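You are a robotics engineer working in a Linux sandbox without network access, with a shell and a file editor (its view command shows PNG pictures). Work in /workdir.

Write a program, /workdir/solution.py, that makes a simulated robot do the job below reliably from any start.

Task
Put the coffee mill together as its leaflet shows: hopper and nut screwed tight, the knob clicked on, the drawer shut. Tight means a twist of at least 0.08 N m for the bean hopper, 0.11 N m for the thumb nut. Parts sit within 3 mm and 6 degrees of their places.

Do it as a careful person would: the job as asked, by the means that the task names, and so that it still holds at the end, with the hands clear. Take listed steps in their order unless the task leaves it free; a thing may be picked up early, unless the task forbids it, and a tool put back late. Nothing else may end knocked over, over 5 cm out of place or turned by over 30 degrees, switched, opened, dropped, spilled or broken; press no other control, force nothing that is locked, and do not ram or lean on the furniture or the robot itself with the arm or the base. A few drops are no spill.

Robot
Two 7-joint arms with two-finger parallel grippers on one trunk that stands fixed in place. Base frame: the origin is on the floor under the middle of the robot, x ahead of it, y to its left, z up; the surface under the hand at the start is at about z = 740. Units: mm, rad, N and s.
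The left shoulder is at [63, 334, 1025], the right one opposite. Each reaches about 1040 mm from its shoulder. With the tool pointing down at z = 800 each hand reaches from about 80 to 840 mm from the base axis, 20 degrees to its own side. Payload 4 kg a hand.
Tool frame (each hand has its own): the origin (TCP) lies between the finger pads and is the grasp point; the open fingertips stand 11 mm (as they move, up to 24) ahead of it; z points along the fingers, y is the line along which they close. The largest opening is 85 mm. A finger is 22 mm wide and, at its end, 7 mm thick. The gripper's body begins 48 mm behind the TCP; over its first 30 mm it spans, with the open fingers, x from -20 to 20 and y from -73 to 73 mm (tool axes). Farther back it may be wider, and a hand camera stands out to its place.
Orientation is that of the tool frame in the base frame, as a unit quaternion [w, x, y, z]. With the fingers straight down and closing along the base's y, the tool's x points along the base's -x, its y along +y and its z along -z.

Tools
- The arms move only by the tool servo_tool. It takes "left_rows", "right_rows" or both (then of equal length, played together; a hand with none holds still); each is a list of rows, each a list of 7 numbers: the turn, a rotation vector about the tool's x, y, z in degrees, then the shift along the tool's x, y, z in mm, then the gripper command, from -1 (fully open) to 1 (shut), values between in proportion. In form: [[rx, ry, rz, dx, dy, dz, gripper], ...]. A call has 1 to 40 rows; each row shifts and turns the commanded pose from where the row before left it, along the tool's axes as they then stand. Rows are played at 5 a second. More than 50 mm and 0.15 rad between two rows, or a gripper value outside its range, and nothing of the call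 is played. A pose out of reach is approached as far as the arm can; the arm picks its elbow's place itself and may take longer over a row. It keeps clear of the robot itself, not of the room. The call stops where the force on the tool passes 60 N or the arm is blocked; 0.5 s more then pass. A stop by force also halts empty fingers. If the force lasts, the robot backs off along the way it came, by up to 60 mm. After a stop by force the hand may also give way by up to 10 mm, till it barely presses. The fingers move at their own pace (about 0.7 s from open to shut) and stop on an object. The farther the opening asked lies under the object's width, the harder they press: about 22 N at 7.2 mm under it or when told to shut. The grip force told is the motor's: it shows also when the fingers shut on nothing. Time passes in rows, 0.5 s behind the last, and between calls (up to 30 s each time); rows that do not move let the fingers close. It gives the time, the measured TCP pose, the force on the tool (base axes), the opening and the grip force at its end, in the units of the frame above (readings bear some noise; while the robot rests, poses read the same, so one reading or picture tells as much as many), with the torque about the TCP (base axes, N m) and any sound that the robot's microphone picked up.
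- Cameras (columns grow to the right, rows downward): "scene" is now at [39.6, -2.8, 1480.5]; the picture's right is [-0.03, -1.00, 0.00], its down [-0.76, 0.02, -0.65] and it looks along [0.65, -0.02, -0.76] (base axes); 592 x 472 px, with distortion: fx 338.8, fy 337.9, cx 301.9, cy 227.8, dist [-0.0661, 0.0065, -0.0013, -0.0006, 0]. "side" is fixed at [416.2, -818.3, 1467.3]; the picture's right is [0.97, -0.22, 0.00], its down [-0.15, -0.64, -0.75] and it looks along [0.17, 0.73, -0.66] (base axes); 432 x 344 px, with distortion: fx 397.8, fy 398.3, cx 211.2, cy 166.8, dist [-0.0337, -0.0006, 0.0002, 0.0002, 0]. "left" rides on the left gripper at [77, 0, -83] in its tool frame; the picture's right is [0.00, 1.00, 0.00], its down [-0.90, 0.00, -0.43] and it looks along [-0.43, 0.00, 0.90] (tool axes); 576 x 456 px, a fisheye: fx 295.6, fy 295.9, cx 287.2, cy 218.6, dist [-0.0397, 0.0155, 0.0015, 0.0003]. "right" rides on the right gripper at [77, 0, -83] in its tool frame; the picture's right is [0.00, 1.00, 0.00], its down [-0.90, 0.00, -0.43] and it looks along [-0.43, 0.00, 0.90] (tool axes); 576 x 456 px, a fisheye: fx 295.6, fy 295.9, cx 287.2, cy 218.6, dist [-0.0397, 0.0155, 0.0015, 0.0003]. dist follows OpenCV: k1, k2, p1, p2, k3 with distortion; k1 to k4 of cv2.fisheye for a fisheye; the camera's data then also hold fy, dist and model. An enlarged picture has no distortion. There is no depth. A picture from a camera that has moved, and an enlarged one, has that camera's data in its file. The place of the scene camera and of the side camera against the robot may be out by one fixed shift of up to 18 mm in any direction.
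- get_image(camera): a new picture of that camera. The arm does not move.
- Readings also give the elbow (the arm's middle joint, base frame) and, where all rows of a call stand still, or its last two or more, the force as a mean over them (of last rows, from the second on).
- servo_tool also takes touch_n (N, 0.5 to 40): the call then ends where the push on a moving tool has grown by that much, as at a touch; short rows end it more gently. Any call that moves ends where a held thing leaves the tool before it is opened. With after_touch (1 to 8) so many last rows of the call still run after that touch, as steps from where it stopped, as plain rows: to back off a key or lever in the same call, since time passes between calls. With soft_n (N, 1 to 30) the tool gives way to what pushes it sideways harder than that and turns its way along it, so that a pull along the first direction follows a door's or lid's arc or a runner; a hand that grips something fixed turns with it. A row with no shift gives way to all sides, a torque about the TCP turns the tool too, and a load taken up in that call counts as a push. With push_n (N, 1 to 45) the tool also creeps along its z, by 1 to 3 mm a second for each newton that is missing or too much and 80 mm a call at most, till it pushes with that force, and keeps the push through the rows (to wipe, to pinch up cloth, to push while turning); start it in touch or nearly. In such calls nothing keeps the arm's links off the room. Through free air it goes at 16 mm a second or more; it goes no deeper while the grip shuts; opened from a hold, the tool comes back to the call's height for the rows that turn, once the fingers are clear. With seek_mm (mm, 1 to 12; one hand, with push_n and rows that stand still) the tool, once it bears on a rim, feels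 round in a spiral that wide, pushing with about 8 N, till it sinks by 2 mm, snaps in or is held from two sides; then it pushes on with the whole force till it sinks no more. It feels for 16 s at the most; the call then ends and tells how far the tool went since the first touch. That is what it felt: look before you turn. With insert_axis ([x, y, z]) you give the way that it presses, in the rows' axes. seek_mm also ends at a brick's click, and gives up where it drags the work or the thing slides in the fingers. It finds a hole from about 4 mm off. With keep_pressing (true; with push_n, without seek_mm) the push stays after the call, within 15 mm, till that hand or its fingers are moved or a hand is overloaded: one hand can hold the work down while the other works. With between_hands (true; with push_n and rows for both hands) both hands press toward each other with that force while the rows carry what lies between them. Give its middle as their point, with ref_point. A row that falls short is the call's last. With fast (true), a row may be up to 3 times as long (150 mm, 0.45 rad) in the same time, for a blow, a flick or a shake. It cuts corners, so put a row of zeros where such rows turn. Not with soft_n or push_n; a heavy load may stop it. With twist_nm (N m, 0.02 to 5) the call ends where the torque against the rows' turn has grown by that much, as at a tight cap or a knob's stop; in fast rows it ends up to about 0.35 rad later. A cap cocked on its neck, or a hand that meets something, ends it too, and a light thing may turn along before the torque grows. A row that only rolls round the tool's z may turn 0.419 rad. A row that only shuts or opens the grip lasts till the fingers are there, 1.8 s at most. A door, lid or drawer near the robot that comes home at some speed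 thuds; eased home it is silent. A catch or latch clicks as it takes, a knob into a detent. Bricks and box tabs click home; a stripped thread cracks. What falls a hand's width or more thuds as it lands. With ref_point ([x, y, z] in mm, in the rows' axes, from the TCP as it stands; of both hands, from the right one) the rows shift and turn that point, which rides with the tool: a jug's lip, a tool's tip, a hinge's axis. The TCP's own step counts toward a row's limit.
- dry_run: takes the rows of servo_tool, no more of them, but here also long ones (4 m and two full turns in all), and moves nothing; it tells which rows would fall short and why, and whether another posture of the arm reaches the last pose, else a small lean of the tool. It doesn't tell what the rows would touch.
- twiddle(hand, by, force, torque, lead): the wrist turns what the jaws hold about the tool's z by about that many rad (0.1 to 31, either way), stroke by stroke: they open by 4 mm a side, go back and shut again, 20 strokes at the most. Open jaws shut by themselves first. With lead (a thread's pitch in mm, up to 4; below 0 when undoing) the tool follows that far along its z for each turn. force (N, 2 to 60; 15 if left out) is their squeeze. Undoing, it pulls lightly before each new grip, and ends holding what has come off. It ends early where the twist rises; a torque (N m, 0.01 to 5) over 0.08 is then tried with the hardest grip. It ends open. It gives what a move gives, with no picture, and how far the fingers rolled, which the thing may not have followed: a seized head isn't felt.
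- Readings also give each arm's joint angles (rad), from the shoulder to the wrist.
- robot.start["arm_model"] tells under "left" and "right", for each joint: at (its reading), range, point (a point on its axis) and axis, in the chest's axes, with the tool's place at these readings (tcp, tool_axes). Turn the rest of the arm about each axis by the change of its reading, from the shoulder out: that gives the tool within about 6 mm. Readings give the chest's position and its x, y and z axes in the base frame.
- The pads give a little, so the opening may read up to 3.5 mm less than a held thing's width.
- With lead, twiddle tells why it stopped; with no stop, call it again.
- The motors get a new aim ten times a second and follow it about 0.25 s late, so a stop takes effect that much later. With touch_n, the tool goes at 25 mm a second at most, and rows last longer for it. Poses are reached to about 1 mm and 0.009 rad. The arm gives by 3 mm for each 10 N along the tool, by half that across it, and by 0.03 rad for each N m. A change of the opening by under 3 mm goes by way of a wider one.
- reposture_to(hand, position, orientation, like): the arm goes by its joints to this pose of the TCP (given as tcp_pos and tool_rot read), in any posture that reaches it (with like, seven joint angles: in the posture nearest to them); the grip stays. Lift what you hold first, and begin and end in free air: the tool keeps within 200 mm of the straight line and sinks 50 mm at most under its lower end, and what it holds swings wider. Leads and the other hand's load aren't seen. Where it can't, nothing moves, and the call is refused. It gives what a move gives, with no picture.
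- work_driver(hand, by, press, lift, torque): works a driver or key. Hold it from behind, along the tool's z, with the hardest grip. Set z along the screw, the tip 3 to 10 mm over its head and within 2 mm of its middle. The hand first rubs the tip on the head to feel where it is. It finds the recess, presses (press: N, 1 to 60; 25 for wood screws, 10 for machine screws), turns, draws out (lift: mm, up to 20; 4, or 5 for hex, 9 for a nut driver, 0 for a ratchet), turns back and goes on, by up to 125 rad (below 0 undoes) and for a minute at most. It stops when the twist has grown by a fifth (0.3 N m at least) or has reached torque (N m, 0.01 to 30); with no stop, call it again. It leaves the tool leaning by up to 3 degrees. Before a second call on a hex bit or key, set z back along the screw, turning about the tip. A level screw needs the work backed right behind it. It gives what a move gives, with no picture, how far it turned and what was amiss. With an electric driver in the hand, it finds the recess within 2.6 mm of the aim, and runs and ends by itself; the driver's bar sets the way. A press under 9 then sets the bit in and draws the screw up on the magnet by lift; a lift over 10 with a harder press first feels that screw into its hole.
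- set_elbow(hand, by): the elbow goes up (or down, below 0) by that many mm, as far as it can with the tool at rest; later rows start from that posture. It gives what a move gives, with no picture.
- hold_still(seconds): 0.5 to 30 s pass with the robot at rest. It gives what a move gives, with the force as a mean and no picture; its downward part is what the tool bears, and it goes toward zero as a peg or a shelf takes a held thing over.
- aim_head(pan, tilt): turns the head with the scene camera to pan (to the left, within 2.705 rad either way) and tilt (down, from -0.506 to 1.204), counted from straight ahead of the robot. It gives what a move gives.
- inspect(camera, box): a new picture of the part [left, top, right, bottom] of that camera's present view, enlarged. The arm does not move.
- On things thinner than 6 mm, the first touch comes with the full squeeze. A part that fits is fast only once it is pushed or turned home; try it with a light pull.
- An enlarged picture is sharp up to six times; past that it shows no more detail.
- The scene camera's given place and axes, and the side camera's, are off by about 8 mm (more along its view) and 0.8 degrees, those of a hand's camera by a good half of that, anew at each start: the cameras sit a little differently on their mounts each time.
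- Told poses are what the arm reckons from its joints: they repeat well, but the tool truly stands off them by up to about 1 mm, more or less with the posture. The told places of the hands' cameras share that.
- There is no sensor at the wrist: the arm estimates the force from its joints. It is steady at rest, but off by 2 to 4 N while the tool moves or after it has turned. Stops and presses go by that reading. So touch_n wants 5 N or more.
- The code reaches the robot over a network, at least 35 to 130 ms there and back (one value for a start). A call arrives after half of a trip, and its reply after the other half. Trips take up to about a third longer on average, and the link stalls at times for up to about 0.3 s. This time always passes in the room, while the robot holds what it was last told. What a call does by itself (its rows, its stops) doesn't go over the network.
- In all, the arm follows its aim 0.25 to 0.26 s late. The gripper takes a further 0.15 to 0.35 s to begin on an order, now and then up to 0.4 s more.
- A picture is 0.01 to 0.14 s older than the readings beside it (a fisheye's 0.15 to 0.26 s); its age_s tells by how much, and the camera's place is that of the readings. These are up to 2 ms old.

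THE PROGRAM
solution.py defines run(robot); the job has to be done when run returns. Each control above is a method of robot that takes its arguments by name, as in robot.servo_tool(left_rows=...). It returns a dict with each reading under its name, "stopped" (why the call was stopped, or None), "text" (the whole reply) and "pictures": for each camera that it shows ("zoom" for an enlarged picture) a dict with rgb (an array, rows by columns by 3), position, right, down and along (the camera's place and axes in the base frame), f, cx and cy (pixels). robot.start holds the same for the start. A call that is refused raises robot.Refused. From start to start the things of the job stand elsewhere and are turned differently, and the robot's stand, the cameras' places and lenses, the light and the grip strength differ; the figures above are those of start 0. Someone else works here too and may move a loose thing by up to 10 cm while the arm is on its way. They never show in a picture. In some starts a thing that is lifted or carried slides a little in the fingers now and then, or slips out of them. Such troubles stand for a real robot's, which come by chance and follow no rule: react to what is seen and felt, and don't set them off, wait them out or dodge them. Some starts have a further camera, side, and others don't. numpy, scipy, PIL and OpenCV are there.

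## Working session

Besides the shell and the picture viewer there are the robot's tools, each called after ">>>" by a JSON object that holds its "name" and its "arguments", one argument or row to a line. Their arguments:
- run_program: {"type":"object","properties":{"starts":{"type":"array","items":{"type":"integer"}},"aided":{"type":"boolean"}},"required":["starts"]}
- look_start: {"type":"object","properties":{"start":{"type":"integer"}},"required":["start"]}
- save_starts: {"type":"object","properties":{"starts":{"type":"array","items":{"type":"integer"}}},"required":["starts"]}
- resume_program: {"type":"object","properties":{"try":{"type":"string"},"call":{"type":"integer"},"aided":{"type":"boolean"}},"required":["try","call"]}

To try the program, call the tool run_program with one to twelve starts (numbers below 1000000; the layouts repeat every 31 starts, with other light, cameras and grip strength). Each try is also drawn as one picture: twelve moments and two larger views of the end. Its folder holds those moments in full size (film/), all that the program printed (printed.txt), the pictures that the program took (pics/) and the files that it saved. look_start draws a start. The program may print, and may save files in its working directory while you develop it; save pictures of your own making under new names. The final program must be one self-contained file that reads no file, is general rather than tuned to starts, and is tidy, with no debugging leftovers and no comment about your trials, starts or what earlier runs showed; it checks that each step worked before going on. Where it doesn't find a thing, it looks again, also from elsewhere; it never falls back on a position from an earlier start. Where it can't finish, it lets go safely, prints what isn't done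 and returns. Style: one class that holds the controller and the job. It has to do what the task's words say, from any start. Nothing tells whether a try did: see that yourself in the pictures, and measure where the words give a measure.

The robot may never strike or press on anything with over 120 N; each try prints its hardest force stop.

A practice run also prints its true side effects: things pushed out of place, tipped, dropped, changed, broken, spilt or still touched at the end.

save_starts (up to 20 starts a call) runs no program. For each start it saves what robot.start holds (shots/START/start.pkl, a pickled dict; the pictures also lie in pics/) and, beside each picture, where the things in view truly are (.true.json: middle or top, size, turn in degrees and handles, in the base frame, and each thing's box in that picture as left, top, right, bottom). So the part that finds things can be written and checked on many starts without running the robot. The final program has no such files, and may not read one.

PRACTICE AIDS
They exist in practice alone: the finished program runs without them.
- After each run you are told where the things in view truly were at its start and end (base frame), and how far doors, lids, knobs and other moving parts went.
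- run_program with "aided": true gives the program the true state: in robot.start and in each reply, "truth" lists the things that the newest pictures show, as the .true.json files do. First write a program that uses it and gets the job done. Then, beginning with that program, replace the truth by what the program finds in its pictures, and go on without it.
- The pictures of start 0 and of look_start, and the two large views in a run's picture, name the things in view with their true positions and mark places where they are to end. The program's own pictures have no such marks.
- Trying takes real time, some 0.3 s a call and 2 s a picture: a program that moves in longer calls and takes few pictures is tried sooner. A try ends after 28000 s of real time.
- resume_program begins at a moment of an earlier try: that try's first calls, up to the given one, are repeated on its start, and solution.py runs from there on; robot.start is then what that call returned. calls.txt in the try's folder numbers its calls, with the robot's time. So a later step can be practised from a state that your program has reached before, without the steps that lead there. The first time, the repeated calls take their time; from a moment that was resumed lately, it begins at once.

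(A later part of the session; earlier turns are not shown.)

View /workdir/runs/025_start29/film.png

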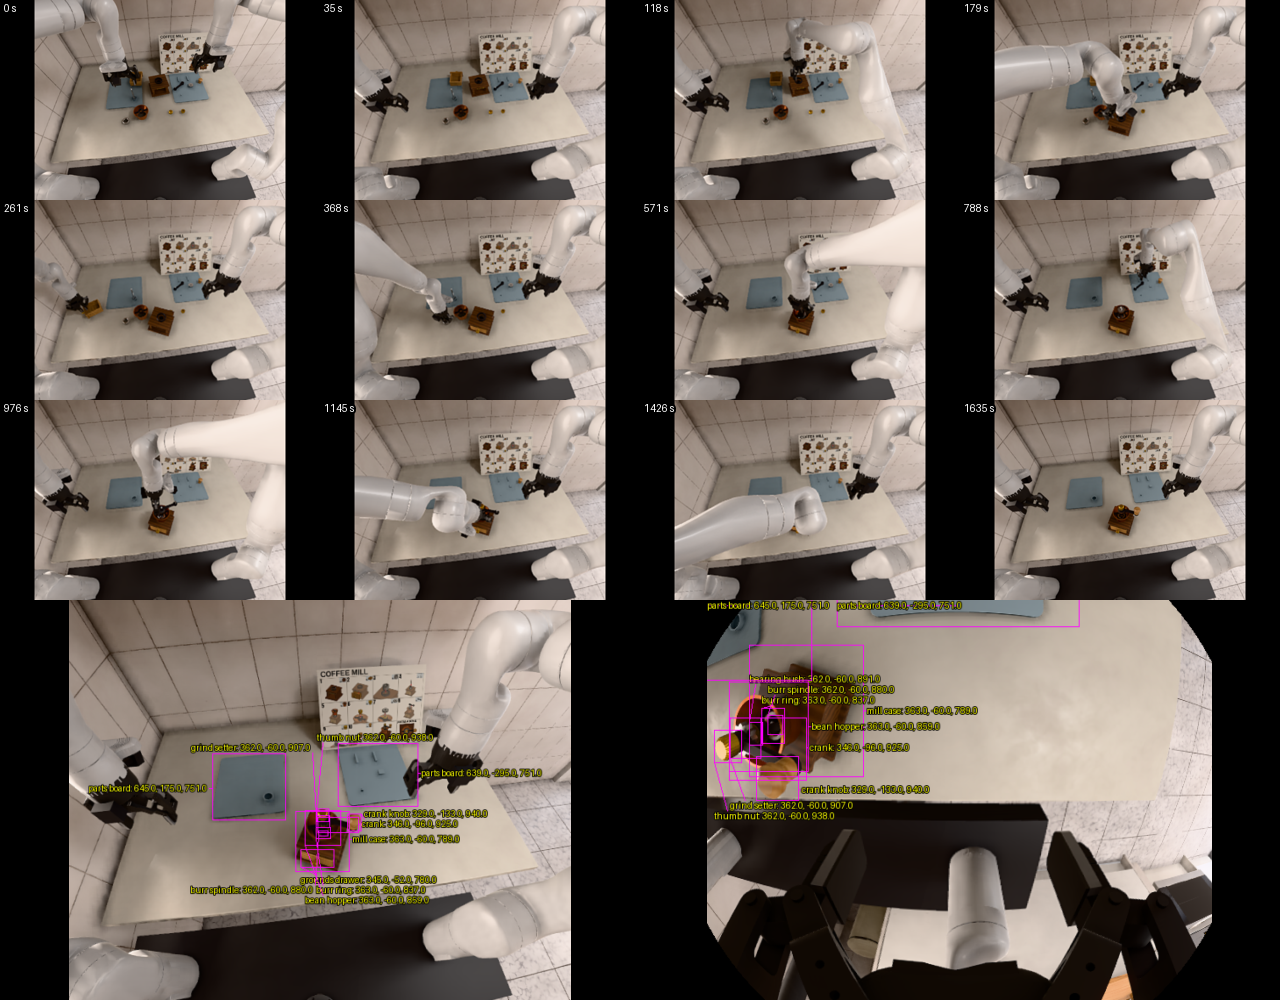

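```bash
cd /workdir; wc -l src/*.py solution.py; cat src/h_job.py
```

```text
   387 src/a_geom.py
   279 src/b_models.py
   136 src/c_arm.py
   302 src/e_ctl.py
   187 src/f_find.py
   312 src/g_hold.py
   317 src/h_job.py
  1895 solution.py
  3815 total

    # ------------------------------------------------------------ the steps of the leaflet

    def place_case(self):
        """Stands the case where both hands reach it, with its opening toward the robot."""
        goal = self.set_down(self.fetch('case', self.mill_places), self.mill_places())
        views = []
        for hand in sorted(HANDS, key=self.is_home):
            self.asked[hand] = WIDEST
            seen = self.watch(hand, self.middle('case'), RADIUS['case'] + 10, 3, skip=['case'], elevations=(35, 50, 65))
            self.places['case'] = facing(self.fit_mill(seen)[0], seen, self.screens('case'))[0]
            views += self.true_up(hand, seen)
        T, sureness = facing(self.places['case'], views, self.screens('case'))
        say('case stands', round(sureness, 2), T[:3, 3], round(heading(T[:3, 0]), 1), self.true('case'))
        self.places['case'] = levelled(T)
        if sureness < LEAST_SURENESS or angle_between(T[:3, 0], goal[:3, 0]) > 30:
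            raise RuntimeError('the case does not stand as it should')
        self.joined.append('case')

    def drawer_out(self, distance):
        return self.places['case'] @ SEAT['drawer'] @ shift(0, -distance, 2.5)

    def insert_drawer(self):
        hand = self.fetch('drawer', lambda: [(self.drawer_out(38), 0)])
        self.bring_over(hand, [(self.drawer_out(112), 0)], 4)
        self.carry_to(hand, self.drawer_out(102), rest=2)
        for _ in range(2):
            self.carry_to(hand, self.drawer_out(30), step=4, rest=1, touch_n=6)
            short = np.linalg.norm((self.held_pose(hand) - self.drawer_out(30))[:3, 3])
            say('  drawer in', short, self.force(hand))
            if short < 5:
                self.carry_to(hand, shift(z=-2.2) @ self.drawer_out(30), step=1, rest=1)
                self.release(hand)
                return self.joined.append('drawer')
        self.carry_to(hand, self.drawer_out(112), step=8)
        raise RuntimeError('the drawer did not go into the case')

    def shut_drawer(self):
        """Pushes the drawer by its knob until the pictures show it shut."""
        hand = self.nearer_hand(self.middle('drawer'))
        for _ in range(4):
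            self.measure_mill(hand)
            case = self.places['case']
            views = self.watch(hand, apply(case, (0, -75, 40)), 70, 2, skip=self.joined, elevations=(35, 50))
            ways = np.outer(np.arange(-3, 60, 1.5), -case[:3, 1])
            shut = case @ SEAT['drawer']
            self.places['drawer'] = matches(MODEL['drawer'], [shut], views, ways, 1.2, 4, self.screens('drawer'))[0]
            self.places['drawer'], share = self.refine('drawer', views, (0, 0, 0), (1.5, 1.5, 1, 1, 1, 2))
            out = (SEAT['drawer'] - inv(case) @ self.places['drawer'])[1, 3]
            say('  drawer out', round(out, 1), round(share, 2), self.true('drawer'))
            if share < LEAST_SURENESS * SURE['drawer']:
                self.drop_from_mill('drawer')
            if out < 1.5:
                return
            pushes = [case @ shift(0, -89.5, 34.3) @ turn(Z, yaw) @ DOWN @ shift(z=-fingertip(0)) for yaw in (-90, 90)]
            push = max(pushes, key=lambda T: self.room(hand, T))
            self.asked[hand] = 0.0
            self.reach(hand, pose(-(out + 14) * case[:3, 1]) @ push, rest=2)
            for _ in range(2):
                self.move(hand, push, step=3, rest=1, touch_n=9)
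            self.move(hand, pose(-15 * case[:3, 1]) @ self.tcp(hand))
            self.places['drawer'] = shut
            self.move(hand, shift(z=70) @ self.tcp(hand))
            self.asked[hand] = WIDEST
        raise RuntimeError('the drawer does not shut')

    def drop_from_mill(self, name):
        self.joined.remove(name)
        self.forget(name)
        raise RuntimeError(f'the {name} is not on the mill')

    def seats(self, name):
        """The poses in which a part can go onto its mate. The spindle's square goes in on the case's diagonals."""
        mate, point = MATE[name]
        x, y, _ = apply(self.places[mate], point)
        height = self.places['case'][2, 3] + SEAT[name][2, 3] + PROUD.get(name, 0)
        yaw = heading(self.places['case'][:3, 0]) + 45 if name == 'spindle' else heading(self.places[mate][:3, 0])
        poses = [shift(x, y, height) @ turn(Z, yaw + angle) for angle in (SQUARE_ON if name in SQUARE else ANY_WAY)]
        return [(T, max(0, 20 - self.best_fork(T)[0]) / 3 if name == 'crank' else 0) for T in poses]

    def measure_mate(self, hand, name):
        self.measure_mill(hand)
        mate = MATE[name][0]
        if mate != 'case' and not self.measure(hand, mate):
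            raise RuntimeError(f'the {mate} was not seen on the mill')

    def put_on(self, name):
        """Lowers a part onto its mate from above and checks that it lies there."""
        if name == 'knob':
            self.turn_crank(45, 90, 15)
            self.clicked = False
        hand = self.fetch(name, lambda: self.seats(name))
        for again in range(3):
            if again:
                self.measure_mate(hand, name)
            top = max(apply(self.places[other], SKIN[other])[:, 2].max() for other in self.joined)
            seats = self.seats(name)
            clear = top + 5 - seats[0][0][2, 3]
            seat = self.bring_over(hand, seats, clear + 12)
            if again or self.mill_stands(hand):
                seat = pose(self.seats(name)[0][0][:3, 3], seat[:3, :3])
                self.carry_to(hand, shift(z=clear) @ seat, step=10, rest=2)
                threaded = name != 'bush' or self.feel_in(hand, shift(z=24) @ seat, 0)
                if threaded and name == 'bush':  # it now draws the loose spindle upright, over the hopper's bearing
                    seat[:2, 3] = self.places['case'][:2, 3]
                    self.lower(hand, shift(z=17) @ seat, 0, push=12)
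                if threaded and self.feel_in(hand, seat):
                    break
                self.move(hand, shift(z=clear + 12 - (self.held_pose(hand) - seat)[2, 3]) @ self.tcp(hand), step=8)
        else:
            raise RuntimeError(f'the {name} does not go on')
        self.release(hand)
        self.places[name] = seat
        self.asked[hand] = WIDEST
        if not self.measure(hand, name, 40):
            self.forget(name)
            raise RuntimeError(f'the {name} did not stay on the mill')
        if np.linalg.norm(self.middle(name) - apply(seat, MIDDLE[name])) > 4.5 or tilt(self.places[name]) > 6:
            raise RuntimeError(f'the {name} does not lie in its place')
        self.joined.append(name)

    def height_over_seat(self, hand, name):
        self.asked[hand] = WIDEST
        self.measure_mill(hand)
        if not self.measure(hand, name, 8):
            self.drop_from_mill(name)
        return (inv(self.places['case']) @ self.places[name] - SEAT[name])[2, 3]

    def upright_at(self, hand, point):
        """The tool pose at a point with the fingers down and the wrist in the middle of its range."""
        return min((tool_pose(point, yaw) for yaw in ANY_WAY), key=lambda T: abs(posture(hand, T)[1]))

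    def screw(self, name):
        """Turns the hopper or the nut down till the twist shows it tight, and checks that it is fully home."""
        pitch, grip_height, twist = THREAD[name]
        width = HOLDS[name][0][1]
        hand = self.hold_crank() if name == 'nut' else self.nearer_hand(self.middle(name))
        self.measure_mill(hand)
        if not self.measure(hand, name, 8):
            self.drop_from_mill(name)
        axis = apply(self.places[name], grip_height * Z) + fingertip(width) * Z
        over = self.upright_at(hand, axis) @ turn(Z, -STROKE / 2)
        if name == 'nut':
            self.steady_crank(OTHER[hand])
        self.asked[hand] = width + 12
        self.reach(hand, shift(z=55) @ over, rest=1)
        self.move(hand, over, step=6, rest=1, touch_n=8)
        tight, sunk = 0, 0.0
        for _ in range(int(PROUD[name] / pitch * 360 / STROKE) + 8):
            reply = self.call('twiddle', hand=hand, by=float(np.radians(STROKE)), force=15, torque=twist, lead=pitch)
            sunk = min(PROUD[name], sunk + reply['fingers rolled'] * pitch / 2 / np.pi)
            say('  twiddle', name, reply['fingers rolled'], reply['stopped'], self.tcp(hand)[:3, 3] - axis, np.degrees(self.now[hand + '_joint angles']), round(self.now['clock']), self.true(name), self.true('case'))
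            tight = tight + 1 if 'torque asked' in (reply['stopped'] or '') else 0
            if tight > 1 or self.opening(hand) < width:
                break
            self.move(hand, shift(z=-sunk) @ over, rest=1)
        self.draw_back(hand)
        self.places[name] = shift(z=-sunk) @ self.places[name]
        if self.steadying:
            self.move(hand, shift(z=40) @ self.tcp(hand))
            self.travel(hand, self.home(hand))
            self.draw_back(self.steadying)
            self.steadying = None
        if self.height_over_seat(hand, name) > 2.5 or tight < 2:
            raise RuntimeError(f'the {name} is not screwed home')

    def best_fork(self, crank):
        """The merit, hand and tool pose with which to set the fingers round the crank's pin, from the side."""
        pin, options = pose(apply(crank, PIN), levelled(crank)[:3, :3]), []
        for aside, lean in itertools.product(range(-45, 46, 15), (60, 70, 80)):
            T = pin @ turn(Z, aside) @ turn(Y, lean) @ DOWN @ turn(Z, 180) @ shift(z=8 - fingertip(14))
            gap = hull_distance(apply(T, hand_points(14)), self.places['case'], NUT_HAND)
            for hand in HANDS:
                room = self.room(hand, np.array([T, T @ shift(z=-45)])).min()
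                options.append((min(room, 2 * gap - 20, 30) - abs(aside) / 5, hand, T))
        return max(options, key=lambda option: option[0])

    def hold_crank(self):
        """Sees to it that one hand can steady the crank; gives the other, which is to turn the nut."""
        if self.best_fork(self.places['crank'])[0] < 8:
            angle = max(ANY_WAY, key=lambda a: self.best_fork(self.places['case'] @ turn(Z, a) @ SEAT['crank'])[0])
            self.turn_crank(angle, 360, 8)
        helper = self.best_fork(self.places['crank'])[1]
        self.asked[helper] = WIDEST
        self.measure_mill(helper)
        self.find_crank(helper)
        _, helper, self.fork = self.best_fork(self.places['crank'])
        say('  fork', helper, _)
        return OTHER[helper]

    def steady_crank(self, hand):
        """Sets the fingers loosely round the crank's pin, so that the spindle cannot turn with the nut."""
        self.asked[hand] = 16.0
        self.reach(hand, self.fork @ shift(z=-40), rest=1)
        self.steadying = hand
        self.move(hand, self.fork, step=8, rest=1, touch_n=8)
        if not self.is_at(hand, self.fork, 4):
            raise RuntimeError('the fingers did not get round the crank pin')

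    def turn_crank(self, angle, period, tolerance):
        """Leads the crank round by its pin or knob till it stands at this angle to the case, or one a period on.
        It goes a little too far and back, which leaves the setter in the middle of its play."""
        width, height = (32.0, 32.0) if 'knob' in self.joined else (8.2, 13.0)
        hand = self.nearer_hand(apply(self.places['crank'], PIN))
        for _ in range(5):
            self.asked[hand] = WIDEST
            self.measure_mill(hand)
            self.find_crank(hand)
            crank = levelled(self.places['crank'])
            rest = wrap(heading(self.places['case'][:3, 0]) + angle - heading(crank[:3, 0]), period)
            say('  crank off by', round(rest, 1), self.true('crank'))
            if abs(rest) < tolerance:
                return
            sweep, way = np.clip(rest, -140, 140), np.sign(rest)
            angles = [*np.linspace(0, sweep + 6 * way, int(abs(sweep) / 5) + 3), sweep + 2 * way, sweep - 1.5 * way]
            on_pin = shift(PIN[0], 0, height + fingertip(width))
            arcs = [[crank @ turn(Z, a) @ on_pin @ turn(Z, flip) @ DOWN for a in angles] for flip in ACROSS]
            arc = max(arcs, key=lambda poses: self.room(hand, np.array(poses)).min())
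            self.asked[hand] = width + 10
            self.reach(hand, shift(z=35) @ arc[0], rest=1)
            self.move(hand, arc[0], step=6, rest=1, touch_n=8)
            self.set_opening(hand, width + 3)
            self.play(hand, arc[1:], rest=2)
            self.swing_crank(crank @ turn(Z, sweep))
            self.draw_back(hand)
        raise RuntimeError('the crank does not turn to its place')

    def swing_crank(self, T):
        """Notes that the crank, with the knob on it, now points the way that T does."""
        about = pose(self.places['crank'][:3, 3])
        change = about @ turn(Z, heading(T[:3, 0]) - heading(self.places['crank'][:3, 0])) @ inv(about)
        self.places.update({name: change @ self.places[name] for name in ('crank', 'knob') if name in self.joined})

    def find_crank(self, hand):
        """Measures which way the crank points."""
        views = self.watch(hand, self.places['crank'][:3, 3], 100, 2, skip=self.joined, elevations=(65, 80))
        screens = [(MODEL[name], self.places[name]) for name in ('nut',) if name in self.joined]
        knob = placed(MODEL['knob'], inv(SEAT['crank']) @ SEAT['knob']) if 'knob' in self.joined else []
        turns = [self.places['crank'] @ turn(Z, angle) for angle in range(0, 360, 2)]
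        self.swing_crank(matches(MODEL['crank'] + knob, turns, views, IN_PLACE, 1.5, 4, screens)[0])
        T, share = self.refine('crank', views, (0, 0, 0), (1, 1, 1, 2, 2, 3))
        say('  crank', round(share, 2), (inv(self.places['case']) @ T)[:3, 3], round(heading(T[:3, 0]), 1), round(tilt(T), 1), self.true('crank'))
        if share < 0.4 * SURE['crank']:
            raise RuntimeError('the crank was not seen on the mill')
        self.swing_crank(T)

    def click_knob(self):
        """Presses the knob down with shut fingers, harder each time till it has clicked, and checks its height."""
        hand = self.nearer_hand(self.middle('knob'))
        height = self.height_over_seat(hand, 'knob')
        if height > 2 or not self.clicked:
            over = self.upright_at(hand, apply(self.places['knob'], 40 * Z) + fingertip(0) * Z)
            self.asked[hand] = 0.0
            self.reach(hand, shift(z=15) @ over, rest=2)
            for push in (12, 18, 24):
                self.move(hand, shift(z=3) @ over, step=5, rest=1)
                self.move(hand, shift(z=-18) @ over, step=1, rest=1, touch_n=push)
                say('  press', push, (self.tcp(hand) - over)[:3, 3], self.force(hand), self.clicked, self.true('knob'))
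                if self.clicked:
                    break
            self.move(hand, shift(z=25) @ over, step=10)
            height = self.height_over_seat(hand, 'knob')
        if height > (2 if self.clicked else 0):
            raise RuntimeError('the knob does not click on')

    # ------------------------------------------------------------ the whole job

    def get_ready(self):
        for hand in HANDS:
            self.unwind(hand)
        for hand in HANDS:
            self.calibrate(hand)
        views = self.survey()
        self.find_boards(views)
        self.find_parts(views)

    def add(self, name):
        """One step of the leaflet, from wherever an earlier attempt at it has left off."""
        if name not in self.joined:
            dict(case=self.place_case, drawer=self.insert_drawer).get(name, lambda: self.put_on(name))()
        if name in THREAD:
            self.screw(name)
        dict(drawer=self.shut_drawer, knob=self.click_knob).get(name, lambda: None)()

    def steps(self):
        return [('find the parts', self.get_ready),
                *((f'fit the {name}', functools.partial(self.add, name)) for name in SEAT),
                ('set the crank as the leaflet shows it', functools.partial(self.turn_crank, 0, 360, 2.5)),
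                ('check that the drawer is shut', self.shut_drawer)]

    def persist(self, label, step):
        """Runs a step till it works, a few times at the most."""
        for _ in range(ATTEMPTS):
            try:
                step()
                return True
            except (*TROUBLES, self.robot.Refused) as trouble:
                print(f'{label}: {trouble}')
                say('!!', label, trouble, round(self.now['clock']))
                self.free_hands()
        return False

    def run(self):
        steps = self.steps()
        with contextlib.suppress(TimeoutError):
            for label, step in list(steps):
                if not self.persist(label, step):
                    break
                steps.pop(0)
                self.snap(label)
        self.calls = 0
        self.free_hands()
        print('Not done: ' + '; '.join(label for label, _ in steps) if steps else 'The coffee mill is put together.')


def run(robot):
    CoffeeMillJob(robot).run()
```

```bash
cd /workdir; cat src/g_hold.py
```

```text
    # ------------------------------------------------------------ choosing grips and places

    def arm_cost(self, hand, T, width):
        """How poorly these grasps suit the arm: over CRAMPED at its limits, infinite past them or into the table."""
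        room = np.minimum(self.room(hand, T), self.room(hand, T @ shift(z=-45)))
        lowest = (T[..., 2, :3] @ hand_points(min(width + 12, WIDEST)).T).min(-1) + T[..., 2, 3]
        lean, across = angle_between(T[..., :3, 2], -Z), -SIDE[hand] * T[..., 1, 3]
        cost = (np.maximum(0, 40 - room) / 8 + abs(posture(hand, T)[1]) / 100 + CRAMPED * (room < 0)
                + np.maximum(0, lean - 50) / 2 + np.maximum(0, across - 120) / 8)
        return np.where((room < -8) | (T[..., 2, 2] > 0.5) | (lowest < TABLE - 3), np.inf, cost)

    def hand_cost(self, hand, name, T, width):
        """How poor the room is for the hand at this grasp: over CRAMPED where it grazes, infinite where it collides."""
        opened = min(width + 12, WIDEST)
        points = np.vstack([hand_points(opened), pad_points(opened)[::5], pad_points(width)[::5]])
        gap = self.clearance(hand, [T, T @ shift(z=-20), T @ shift(z=-45)], points, skip=[name])
        return np.inf if gap < -3 else 3 * max(0, 2 - gap) + max(0, 8 - gap) / 4 + CRAMPED * (gap < 0.3)

    def best_goal(self, hand, name, grip, width, goals, limit=np.inf):
        """Of these poses of a part, each with a penalty, the best for a hand that holds it so, and its cost."""
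        best, (poses, penalties) = None, map(np.array, zip(*goals))
        costs = penalties + self.arm_cost(hand, poses @ grip, width)
        for i in np.argsort(costs)[:8]:
            cost = costs[i] + self.hand_cost(hand, name, poses[i] @ grip, width) if costs[i] < limit else np.inf
            best, limit = (poses[i], cost) if cost < limit else (best, limit)
        return best, limit

    def choose_grip(self, hands, name, goals, handy):
        """The cost of the best way to take a part to one of these goals, and its hand, grip and width."""
        options = []
        for (poses, poorness, width), hand in itertools.product(grips(name, handy), hands if goals else ()):
            starts = self.places[name] @ poses
            costs = poorness + 4 * hands.index(hand) + angle_between(starts[:, :3, 2], -Z) / 15
            costs += self.arm_cost(hand, starts, width)
            for T in self.failed_grasps:
                alike = abs(dot(starts[:, :3, 1], T[:3, 1])) * dot(starts[:, :3, 2], T[:3, 2]) > 0.95
                costs += 20 * (alike & (np.linalg.norm((starts - T)[:, :3, 3], axis=1) < 12))
            level = abs(starts[:, 2, 1]) < (0.3 if name in ALIKE else 0.6)
            options += [(costs[i], hand, poses[i], width) for i in np.flatnonzero(level & np.isfinite(costs))]
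        lowest, best = np.inf, None
        least = min((penalty for _, penalty in goals), default=0)
        for cost, hand, grip, width in sorted(options, key=lambda option: option[0]):
            cost += self.hand_cost(hand, name, self.places[name] @ grip, width) if cost + least < lowest else 0
            if cost + least < lowest:
                goal, more = self.best_goal(hand, name, grip, width, goals, lowest - cost)
                lowest, best = (lowest, best) if goal is None else (cost + more, (hand, grip, width))
        return lowest, best

    def gaps(self, points, skip):
        """The least distances of these points from the loose things and from the fixtures."""
        loose = [(T, HULL[name]) for name, T in self.places.items() if name not in skip]
        return [min([hull_distance(points, *thing) for thing in things], default=np.inf)
                for things in (loose, self.fixtures)]

    def mill_places(self):
        """Poses of the case near the robot with room all round it and for the drawer before it, with penalties."""
        foot = np.vstack([grid(11, 66, 66, 0) + z * Z for z in (5, 45)])
        way = grid(12, 48, 60, 0) + [0, -125, 20]
        options = []
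        for (x, y), swivel in itertools.product(grid(20, 60, 180), (0, -25, 25, -50, 50)):
            T = shift(420 + x, y, TABLE) @ turn(Z, swivel - 90)
            loose, fixed = self.gaps(apply(T, foot), ['case'])
            if min(loose, fixed) > 10:
                ahead = min(self.gaps(apply(T, way), ['case', 'drawer']))
                crowding = max(0, 60 - loose) / 3 + max(0, 25 - ahead)
                options.append((T, abs(x) / 12 + abs(y) / 25 + abs(swivel) / 8 + crowding))
        return sorted(options, key=lambda option: option[1])[:12]

    def free_spots(self, name):
        """Clear, level spots within easy reach, some way apart, each with a penalty."""
        options = []
        for x, y in grid(30, 150, 420) + (510, 0):
            offsets = [np.abs(apply(inv(T), (x, y, TABLE)))[:2] - BOARD[1][:2] for T, _ in self.fixtures[:2]]
            beyond = min(offset.max() for offset in offsets)
            point = np.array([x, y, TABLE + BOARD[1][2] * (beyond < 0)])
            fixed = min(hull_distance(point[None] + 5 * Z, T, hull[1:] or hull) for T, hull in self.fixtures)
            gap = min(self.gaps(point + np.outer((20, 50), Z), [name])[0], fixed) - RADIUS[name]
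            if abs(beyond) > RADIUS[name] + 6 and gap > 15 and -400 < y < self.side_room['left']:
                options.append((point, max(0, 70 - gap) / 5 + np.hypot(x - 450, abs(y) - 200) / 80))
        chosen = []
        for point, penalty in sorted(options, key=lambda option: option[1]):
            if len(chosen) < 10 and all(np.linalg.norm(point - other) > 100 for other, _ in chosen):
                chosen.append((point, penalty))
        return chosen

    def rests(self, name, now, lying):
        """Poses in which to lay a part down for a new grip: upright, or on its side where it can be stood up next."""
        axes = (X,) if name == 'crank' else (X, Y)
        leans = [turn(axis, a) for axis in axes for a in (-90, 90)] if lying else [np.eye(4)]
        goals = []
        for (spot, penalty), yaw, lean in itertools.product(self.free_spots(name), range(0, 360, 30), leans):
            T = shift(z=spot[2] - TABLE) @ resting(name, turn(Z, heading(now[:3, 0]) + yaw) @ lean, spot)
            if name == 'drawer':
                penalty += abs(wrap(heading(T[:3, 0]) - heading(self.places['case'][:3, 0]))) / 10
            if lying:
                toward = heading(-T[:3, 2])
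                righting = tool_pose(apply(T, MIDDLE[name]) + 20 * Z, toward + 180, 60, toward)
                penalty += 3 * min(self.arm_cost(hand, righting, 30) for hand in HANDS)
                penalty += self.hand_cost(self.nearer_hand(spot), name, righting, 30) if penalty < CRAMPED else 0
            goals.append((T, penalty + np.linalg.norm((T - now)[:2, 3]) / 150))
        return [goal for goal in goals if goal[1] < CRAMPED]

    # ------------------------------------------------------------ picking up and putting down

    def held_pose(self, hand):
        return self.tcp(hand) @ self.held[hand][1]

    def check_grip(self, hand):
        """Measures how the held part sits in the fingers, where it may have slid or swung."""
        name, grip = self.held[hand]
        self.play(hand, [], rest=2)
        if name == 'spindle' and self.opening(hand) < min(6.2, self.pinched[hand] - 0.7):
            self.held[hand], self.pinched[hand] = (name, grip @ shift(z=-18)), self.opening(hand)
            raise RuntimeError('the spindle has slid and hangs by its thread')
        view = self.look(hand, apply(self.tcp(hand) @ grip, SKIN[name]), 1.4)
        view = dict(view, eye=self.mount[hand], screens=[(fingers(self.opening(hand)), np.eye(4))])
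        pinch = shift(z=fingertip(self.opening(hand)) - 6)
        model, spacing = placed(MODEL[name], inv(pinch) @ grip), np.clip(RADIUS[name] / 20, 1.0, 3)
        reaches, shifts = (1.5, 1, 0.7, 0.5, 0.35, 0.25), grid(1, 12, 0, 12)
        T, share = fit([(model, view)], pinch, (1.0, 0.5, 1.0, 1.5, 3, 2), reaches, spacing)
        swings = [pinch @ turn(Y, angle) for angle in range(-48, 49, 4)]
        likeliest = matches(model, swings, [view], shifts, 0.7, 2 * spacing)[:3]
        tries = [fit([(model, view)], start, (3, 0.5, 3, 1.5, 5, 3), its_reaches, spacing)
                 for starts, its_reaches in ((likeliest, reaches), (swings[6:19], (2.5, *reaches))) for start in starts]
        heights = [apply(self.tcp(hand) @ P @ inv(pinch) @ grip, MIDDLE[name])[2] for P, _ in [(T, share), *tries]]
        sunk = [option for option, height in zip(tries, heights[1:]) if height < heights[0] + 2.5]
        slid, its_share = max(sunk, key=lambda option: option[1], default=(T, share))
        if its_share > (1.05 if name == 'spindle' else 1.12) * share:
            T, share = slid, its_share
        say('  grip', name, round(share, 2), (T - pinch)[:3, 3], rotvec(T), 'opening', self.opening(hand))
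        if share < LEAST_GRIP_SHARE:
            raise RuntimeError(f'the {name} does not sit in the fingers as it should')
        self.held[hand] = name, T @ inv(pinch) @ grip

    def pick(self, hand, name, grip, width, views):
        """Takes hold of a part and lifts it, after a last look from just above it; puts it back if it hangs badly."""
        self.asked[hand] = min(width + 24, WIDEST)
        self.reach(hand, self.places[name] @ grip @ shift(z=-45), rest=2)
        view = self.look_at(hand, self.middle(name), RADIUS[name] + 6)
        share = self.refine(name, [view], (0, 0, 0), (0.7,) * 6)[1]
        say('  last look', round(share, 2), 'tool', round(angle_between((self.places[name] @ grip)[:3, 2], -Z)), 'lean', round(angle_between(grip[:3, 2], -Z)), width)
        if share < 0.6 * SURE[name]:
            self.forget(name)
            raise RuntimeError(f'the {name} is no longer where it was')
        self.places[name] = T = self.refine(name, views + [view] * 2, (0, 0, 0), (1, 1, 1, 1, 1, 2))[0]
        goal = T @ grip
        self.asked[hand] = min(width + 12, WIDEST)
        self.move(hand, goal @ shift(z=-30), rest=2)
        for _ in range(2):
            if not self.is_at(hand, goal, 2.0):
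                self.move(hand, goal, step=6, rest=1, touch_n=7)
        self.failed_grasps.append(goal)
        if not self.is_at(hand, goal, 3.0):
            raise RuntimeError(f'the fingers met something beside the {name}')
        self.set_opening(hand, 0)
        self.play(hand, [], rest=2)
        say('  shut', self.opening(hand), width, self.now[hand + '_gripper_force'], (inv(goal) @ self.tcp(hand))[:3, 3], self.force(hand))
        if abs(self.opening(hand) - width) > 3.6:
            raise RuntimeError(f'the fingers missed the {name}')
        self.failed_grasps.pop()
        off_centre = apply(inv(self.tcp(hand)) @ goal, fingertip(width) * Z)[1]
        self.held[hand], self.pinched[hand] = (name, shift(y=-off_centre) @ inv(self.tcp(hand)) @ T), self.opening(hand)
        del self.places[name]
        self.lift_clear(hand)
        try:
            self.check_grip(hand)
        except RuntimeError:
            if self.held[hand]:
                self.failed_grasps.append(goal)
                self.move(hand, goal, step=2.5, rest=1, touch_n=6)
                self.release(hand)
                self.places[name] = T
            raise

    def lift_clear(self, hand):
        """Raises the held part straight up till it is free of what it stood in."""
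        skin = apply(self.held_pose(hand), SKIN[self.held[hand][0]])
        near = self.obstacles([other for other in self.places if other not in self.joined])
        rises = [rise for rise in range(30, 140, 10)
                 if all(hull_distance(skin + rise * Z, *thing) > 5 for thing in near)]
        self.move(hand, shift(z=min(rises, default=30)) @ self.tcp(hand), step=10)

    def carry_to(self, hand, T, **options):
        """Moves the held part straight to a pose."""
        return self.move(hand, T @ inv(self.held[hand][1]), **options)

    def come_near(self, hand, goal):
        """Covers most of the way to a high goal low over the table, where a part that slips takes no harm."""
        start = self.tcp(hand)
        way = (start - goal)[:2, 3]
        for distance in range(120, int(np.linalg.norm(way)), 25) if goal[2, 3] > start[2, 3] + 60 else ():
            T = pose([*goal[:2, 3] + distance * unit(way), start[2, 3] + 10], goal[:3, :3])
            if self.room(hand, T) > 5 and self.clearance(hand, [T], self.body(hand)) > 22:
                self.travel(hand, T)
                return

    def bring_over(self, hand, goals, height):
        """Carries the held part to a height over the best of these poses, and gives that pose."""
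        for _ in range(3):
            name, grip = self.held[hand]
            goal = self.best_goal(hand, name, inv(grip), self.pinched[hand], goals)[0]
            if goal is None:
                raise RuntimeError(f'the {name} cannot be put in place as it is held')
            self.come_near(hand, shift(z=height) @ goal @ inv(grip))
            self.reach(hand, shift(z=height) @ goal @ inv(grip))
            self.check_grip(hand)
            change = inv(grip) @ self.held[hand][1]
            if np.linalg.norm(change[:3, 3]) < 3 and np.linalg.norm(rotvec(change)) < 4:
                break
        return goal

    def lower(self, hand, goal, beyond, step=2.5, push=6):
        """Lowers the held part onto a pose, or that far beyond, till it touches; gives how far above it it stops."""
        self.carry_to(hand, shift(z=-beyond) @ goal, step=step, rest=1, touch_n=push)
        say('  lowered', (self.held_pose(hand) - goal)[:3, 3], self.force(hand))
        return (self.held_pose(hand) - goal)[2, 3]

    def feel_in(self, hand, seat, beyond=3):
        """Lowers the held part onto its seat; where it stops short, lifts it a little and tries close by."""
        name = self.held[hand][0]
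        axes = turn(Z, heading(self.tcp(hand)[:3, 1]) - 90)
        probes, enough = (PROBES, 12) if name == 'spindle' else (PROBES[:5], 3.5)
        left = self.lower(hand, seat, beyond)
        for x, y, angle in probes:
            if left < enough:
                break
            aim = pose(apply(axes, (x, y, 0))) @ seat @ turn(Z, angle * (name in SQUARE))
            self.move(hand, shift(z=3) @ self.tcp(hand))
            self.carry_to(hand, shift(z=left + 3) @ aim, rest=1)
            left = self.lower(hand, aim, beyond, step=1.5, push=9)
        return left < enough

    def let_down(self, hand, goal):
        """Lowers the held part onto a level surface and lets it go."""
        if self.lower(hand, goal, 2) > 2.5:
            self.lower(hand, goal, 2)
        self.release(hand)

    def release(self, hand):
        name = self.held[hand][0]
        self.places[name], self.held[hand] = self.held_pose(hand), None
        self.draw_back(hand)

    def draw_back(self, hand):
        self.set_opening(hand, self.opening(hand) + 12)
        self.move(hand, self.tcp(hand) @ shift(z=-45), step=15)

    def set_down(self, hand, goals):
        goal = self.bring_over(hand, goals, 25)
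        self.carry_to(hand, shift(z=5) @ goal, step=10, rest=1)
        self.let_down(hand, goal)
        return goal

    def plan(self, hands, name, goals):
        """The hand, grip and width with which to take a part, and where to lay it down first if it must be."""
        options = [(*self.choose_grip(hands, name, goals, True), [])]
        for lying in (False, True) if tilt(self.places[name]) > 50 else (False,):
            if options[-1][0] >= CRAMPED:
                rests = self.rests(name, self.places[name], lying)
                cost, plan = self.choose_grip(hands, name, rests, False)
                options.append((cost + 100 * len(options), plan, rests))
        _, plan, rests = min(options, key=lambda option: option[0])
        if plan is None:
            raise RuntimeError(f'no grip was found for the {name}')
        return plan, rests

    def fetch(self, name, goals):
        """Takes up a part so that it can go to one of the goals, laying it down for a new grip where it must.
        The hand measures where the part is to go before it takes hold, so that the carry is short."""
        for _ in range(5):
            hand, views = self.locate(name)
            plan, rests = self.plan([hand, OTHER[hand]], name, goals())
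            say('plan', name, plan[0], 'staged' if rests else 'direct', round(self.now['clock']))
            if name != 'case' and not rests:
                self.measure_mate(plan[0], name)
            if plan[0] != hand:
                hand, views = plan[0], self.watch(plan[0], self.middle(name), RADIUS[name] + 14, 2, skip=[name])
                self.places[name] = self.refine(name, views)[0]
            self.pick(hand, name, *plan[1:], views)
            if not rests:
                return hand
            self.set_down(hand, rests)
        raise RuntimeError(f'the {name} could not be taken up the right way')

    def free_hands(self):
        """Lays down whatever a hand still holds and takes both hands out of the way."""
        self.steadying = None
        for hand in sorted(HANDS, key=lambda hand: -self.tcp(hand)[2, 3]) * 2:
            with contextlib.suppress(*TROUBLES, self.robot.Refused):
                if self.held[hand]:
                    self.lift_clear(hand)
                    self.lay_aside(hand)
                if not self.is_home(hand):
                    self.asked[hand] = self.opening(hand)
                    if self.clearance(hand, [self.tcp(hand)], self.body(hand)) < 15:
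                        self.draw_back(hand)
                    self.travel(hand, self.home(hand))
                self.asked[hand] = WIDEST

    def lay_aside(self, hand):
        """Puts the held part on a free spot, upright if it can, else as it hangs."""
        (name, grip), now = self.held[hand], self.held_pose(hand)
        spots = [spot for spot in self.free_spots(name) if SIDE[hand] * spot[0][1] > -120]
        spots = spots or [(np.array([450, 250 * SIDE[hand], TABLE + 8]), 0)]
        hanging = [turn(Z, yaw) @ pose(rotation=now[:3, :3]) for yaw in range(0, 360, 45)]
        as_it_hangs = [(shift(z=spot[2] - TABLE) @ resting(name, attitude, spot), 20 + penalty)
                       for spot, penalty in spots for attitude in hanging]
        goal = self.best_goal(hand, name, inv(grip), self.pinched[hand], self.rests(name, now, False) + as_it_hangs)[0]
        goal = as_it_hangs[0][0] if goal is None else goal
        self.travel(hand, shift(z=25) @ goal @ inv(grip))
        self.let_down(hand, goal)
```

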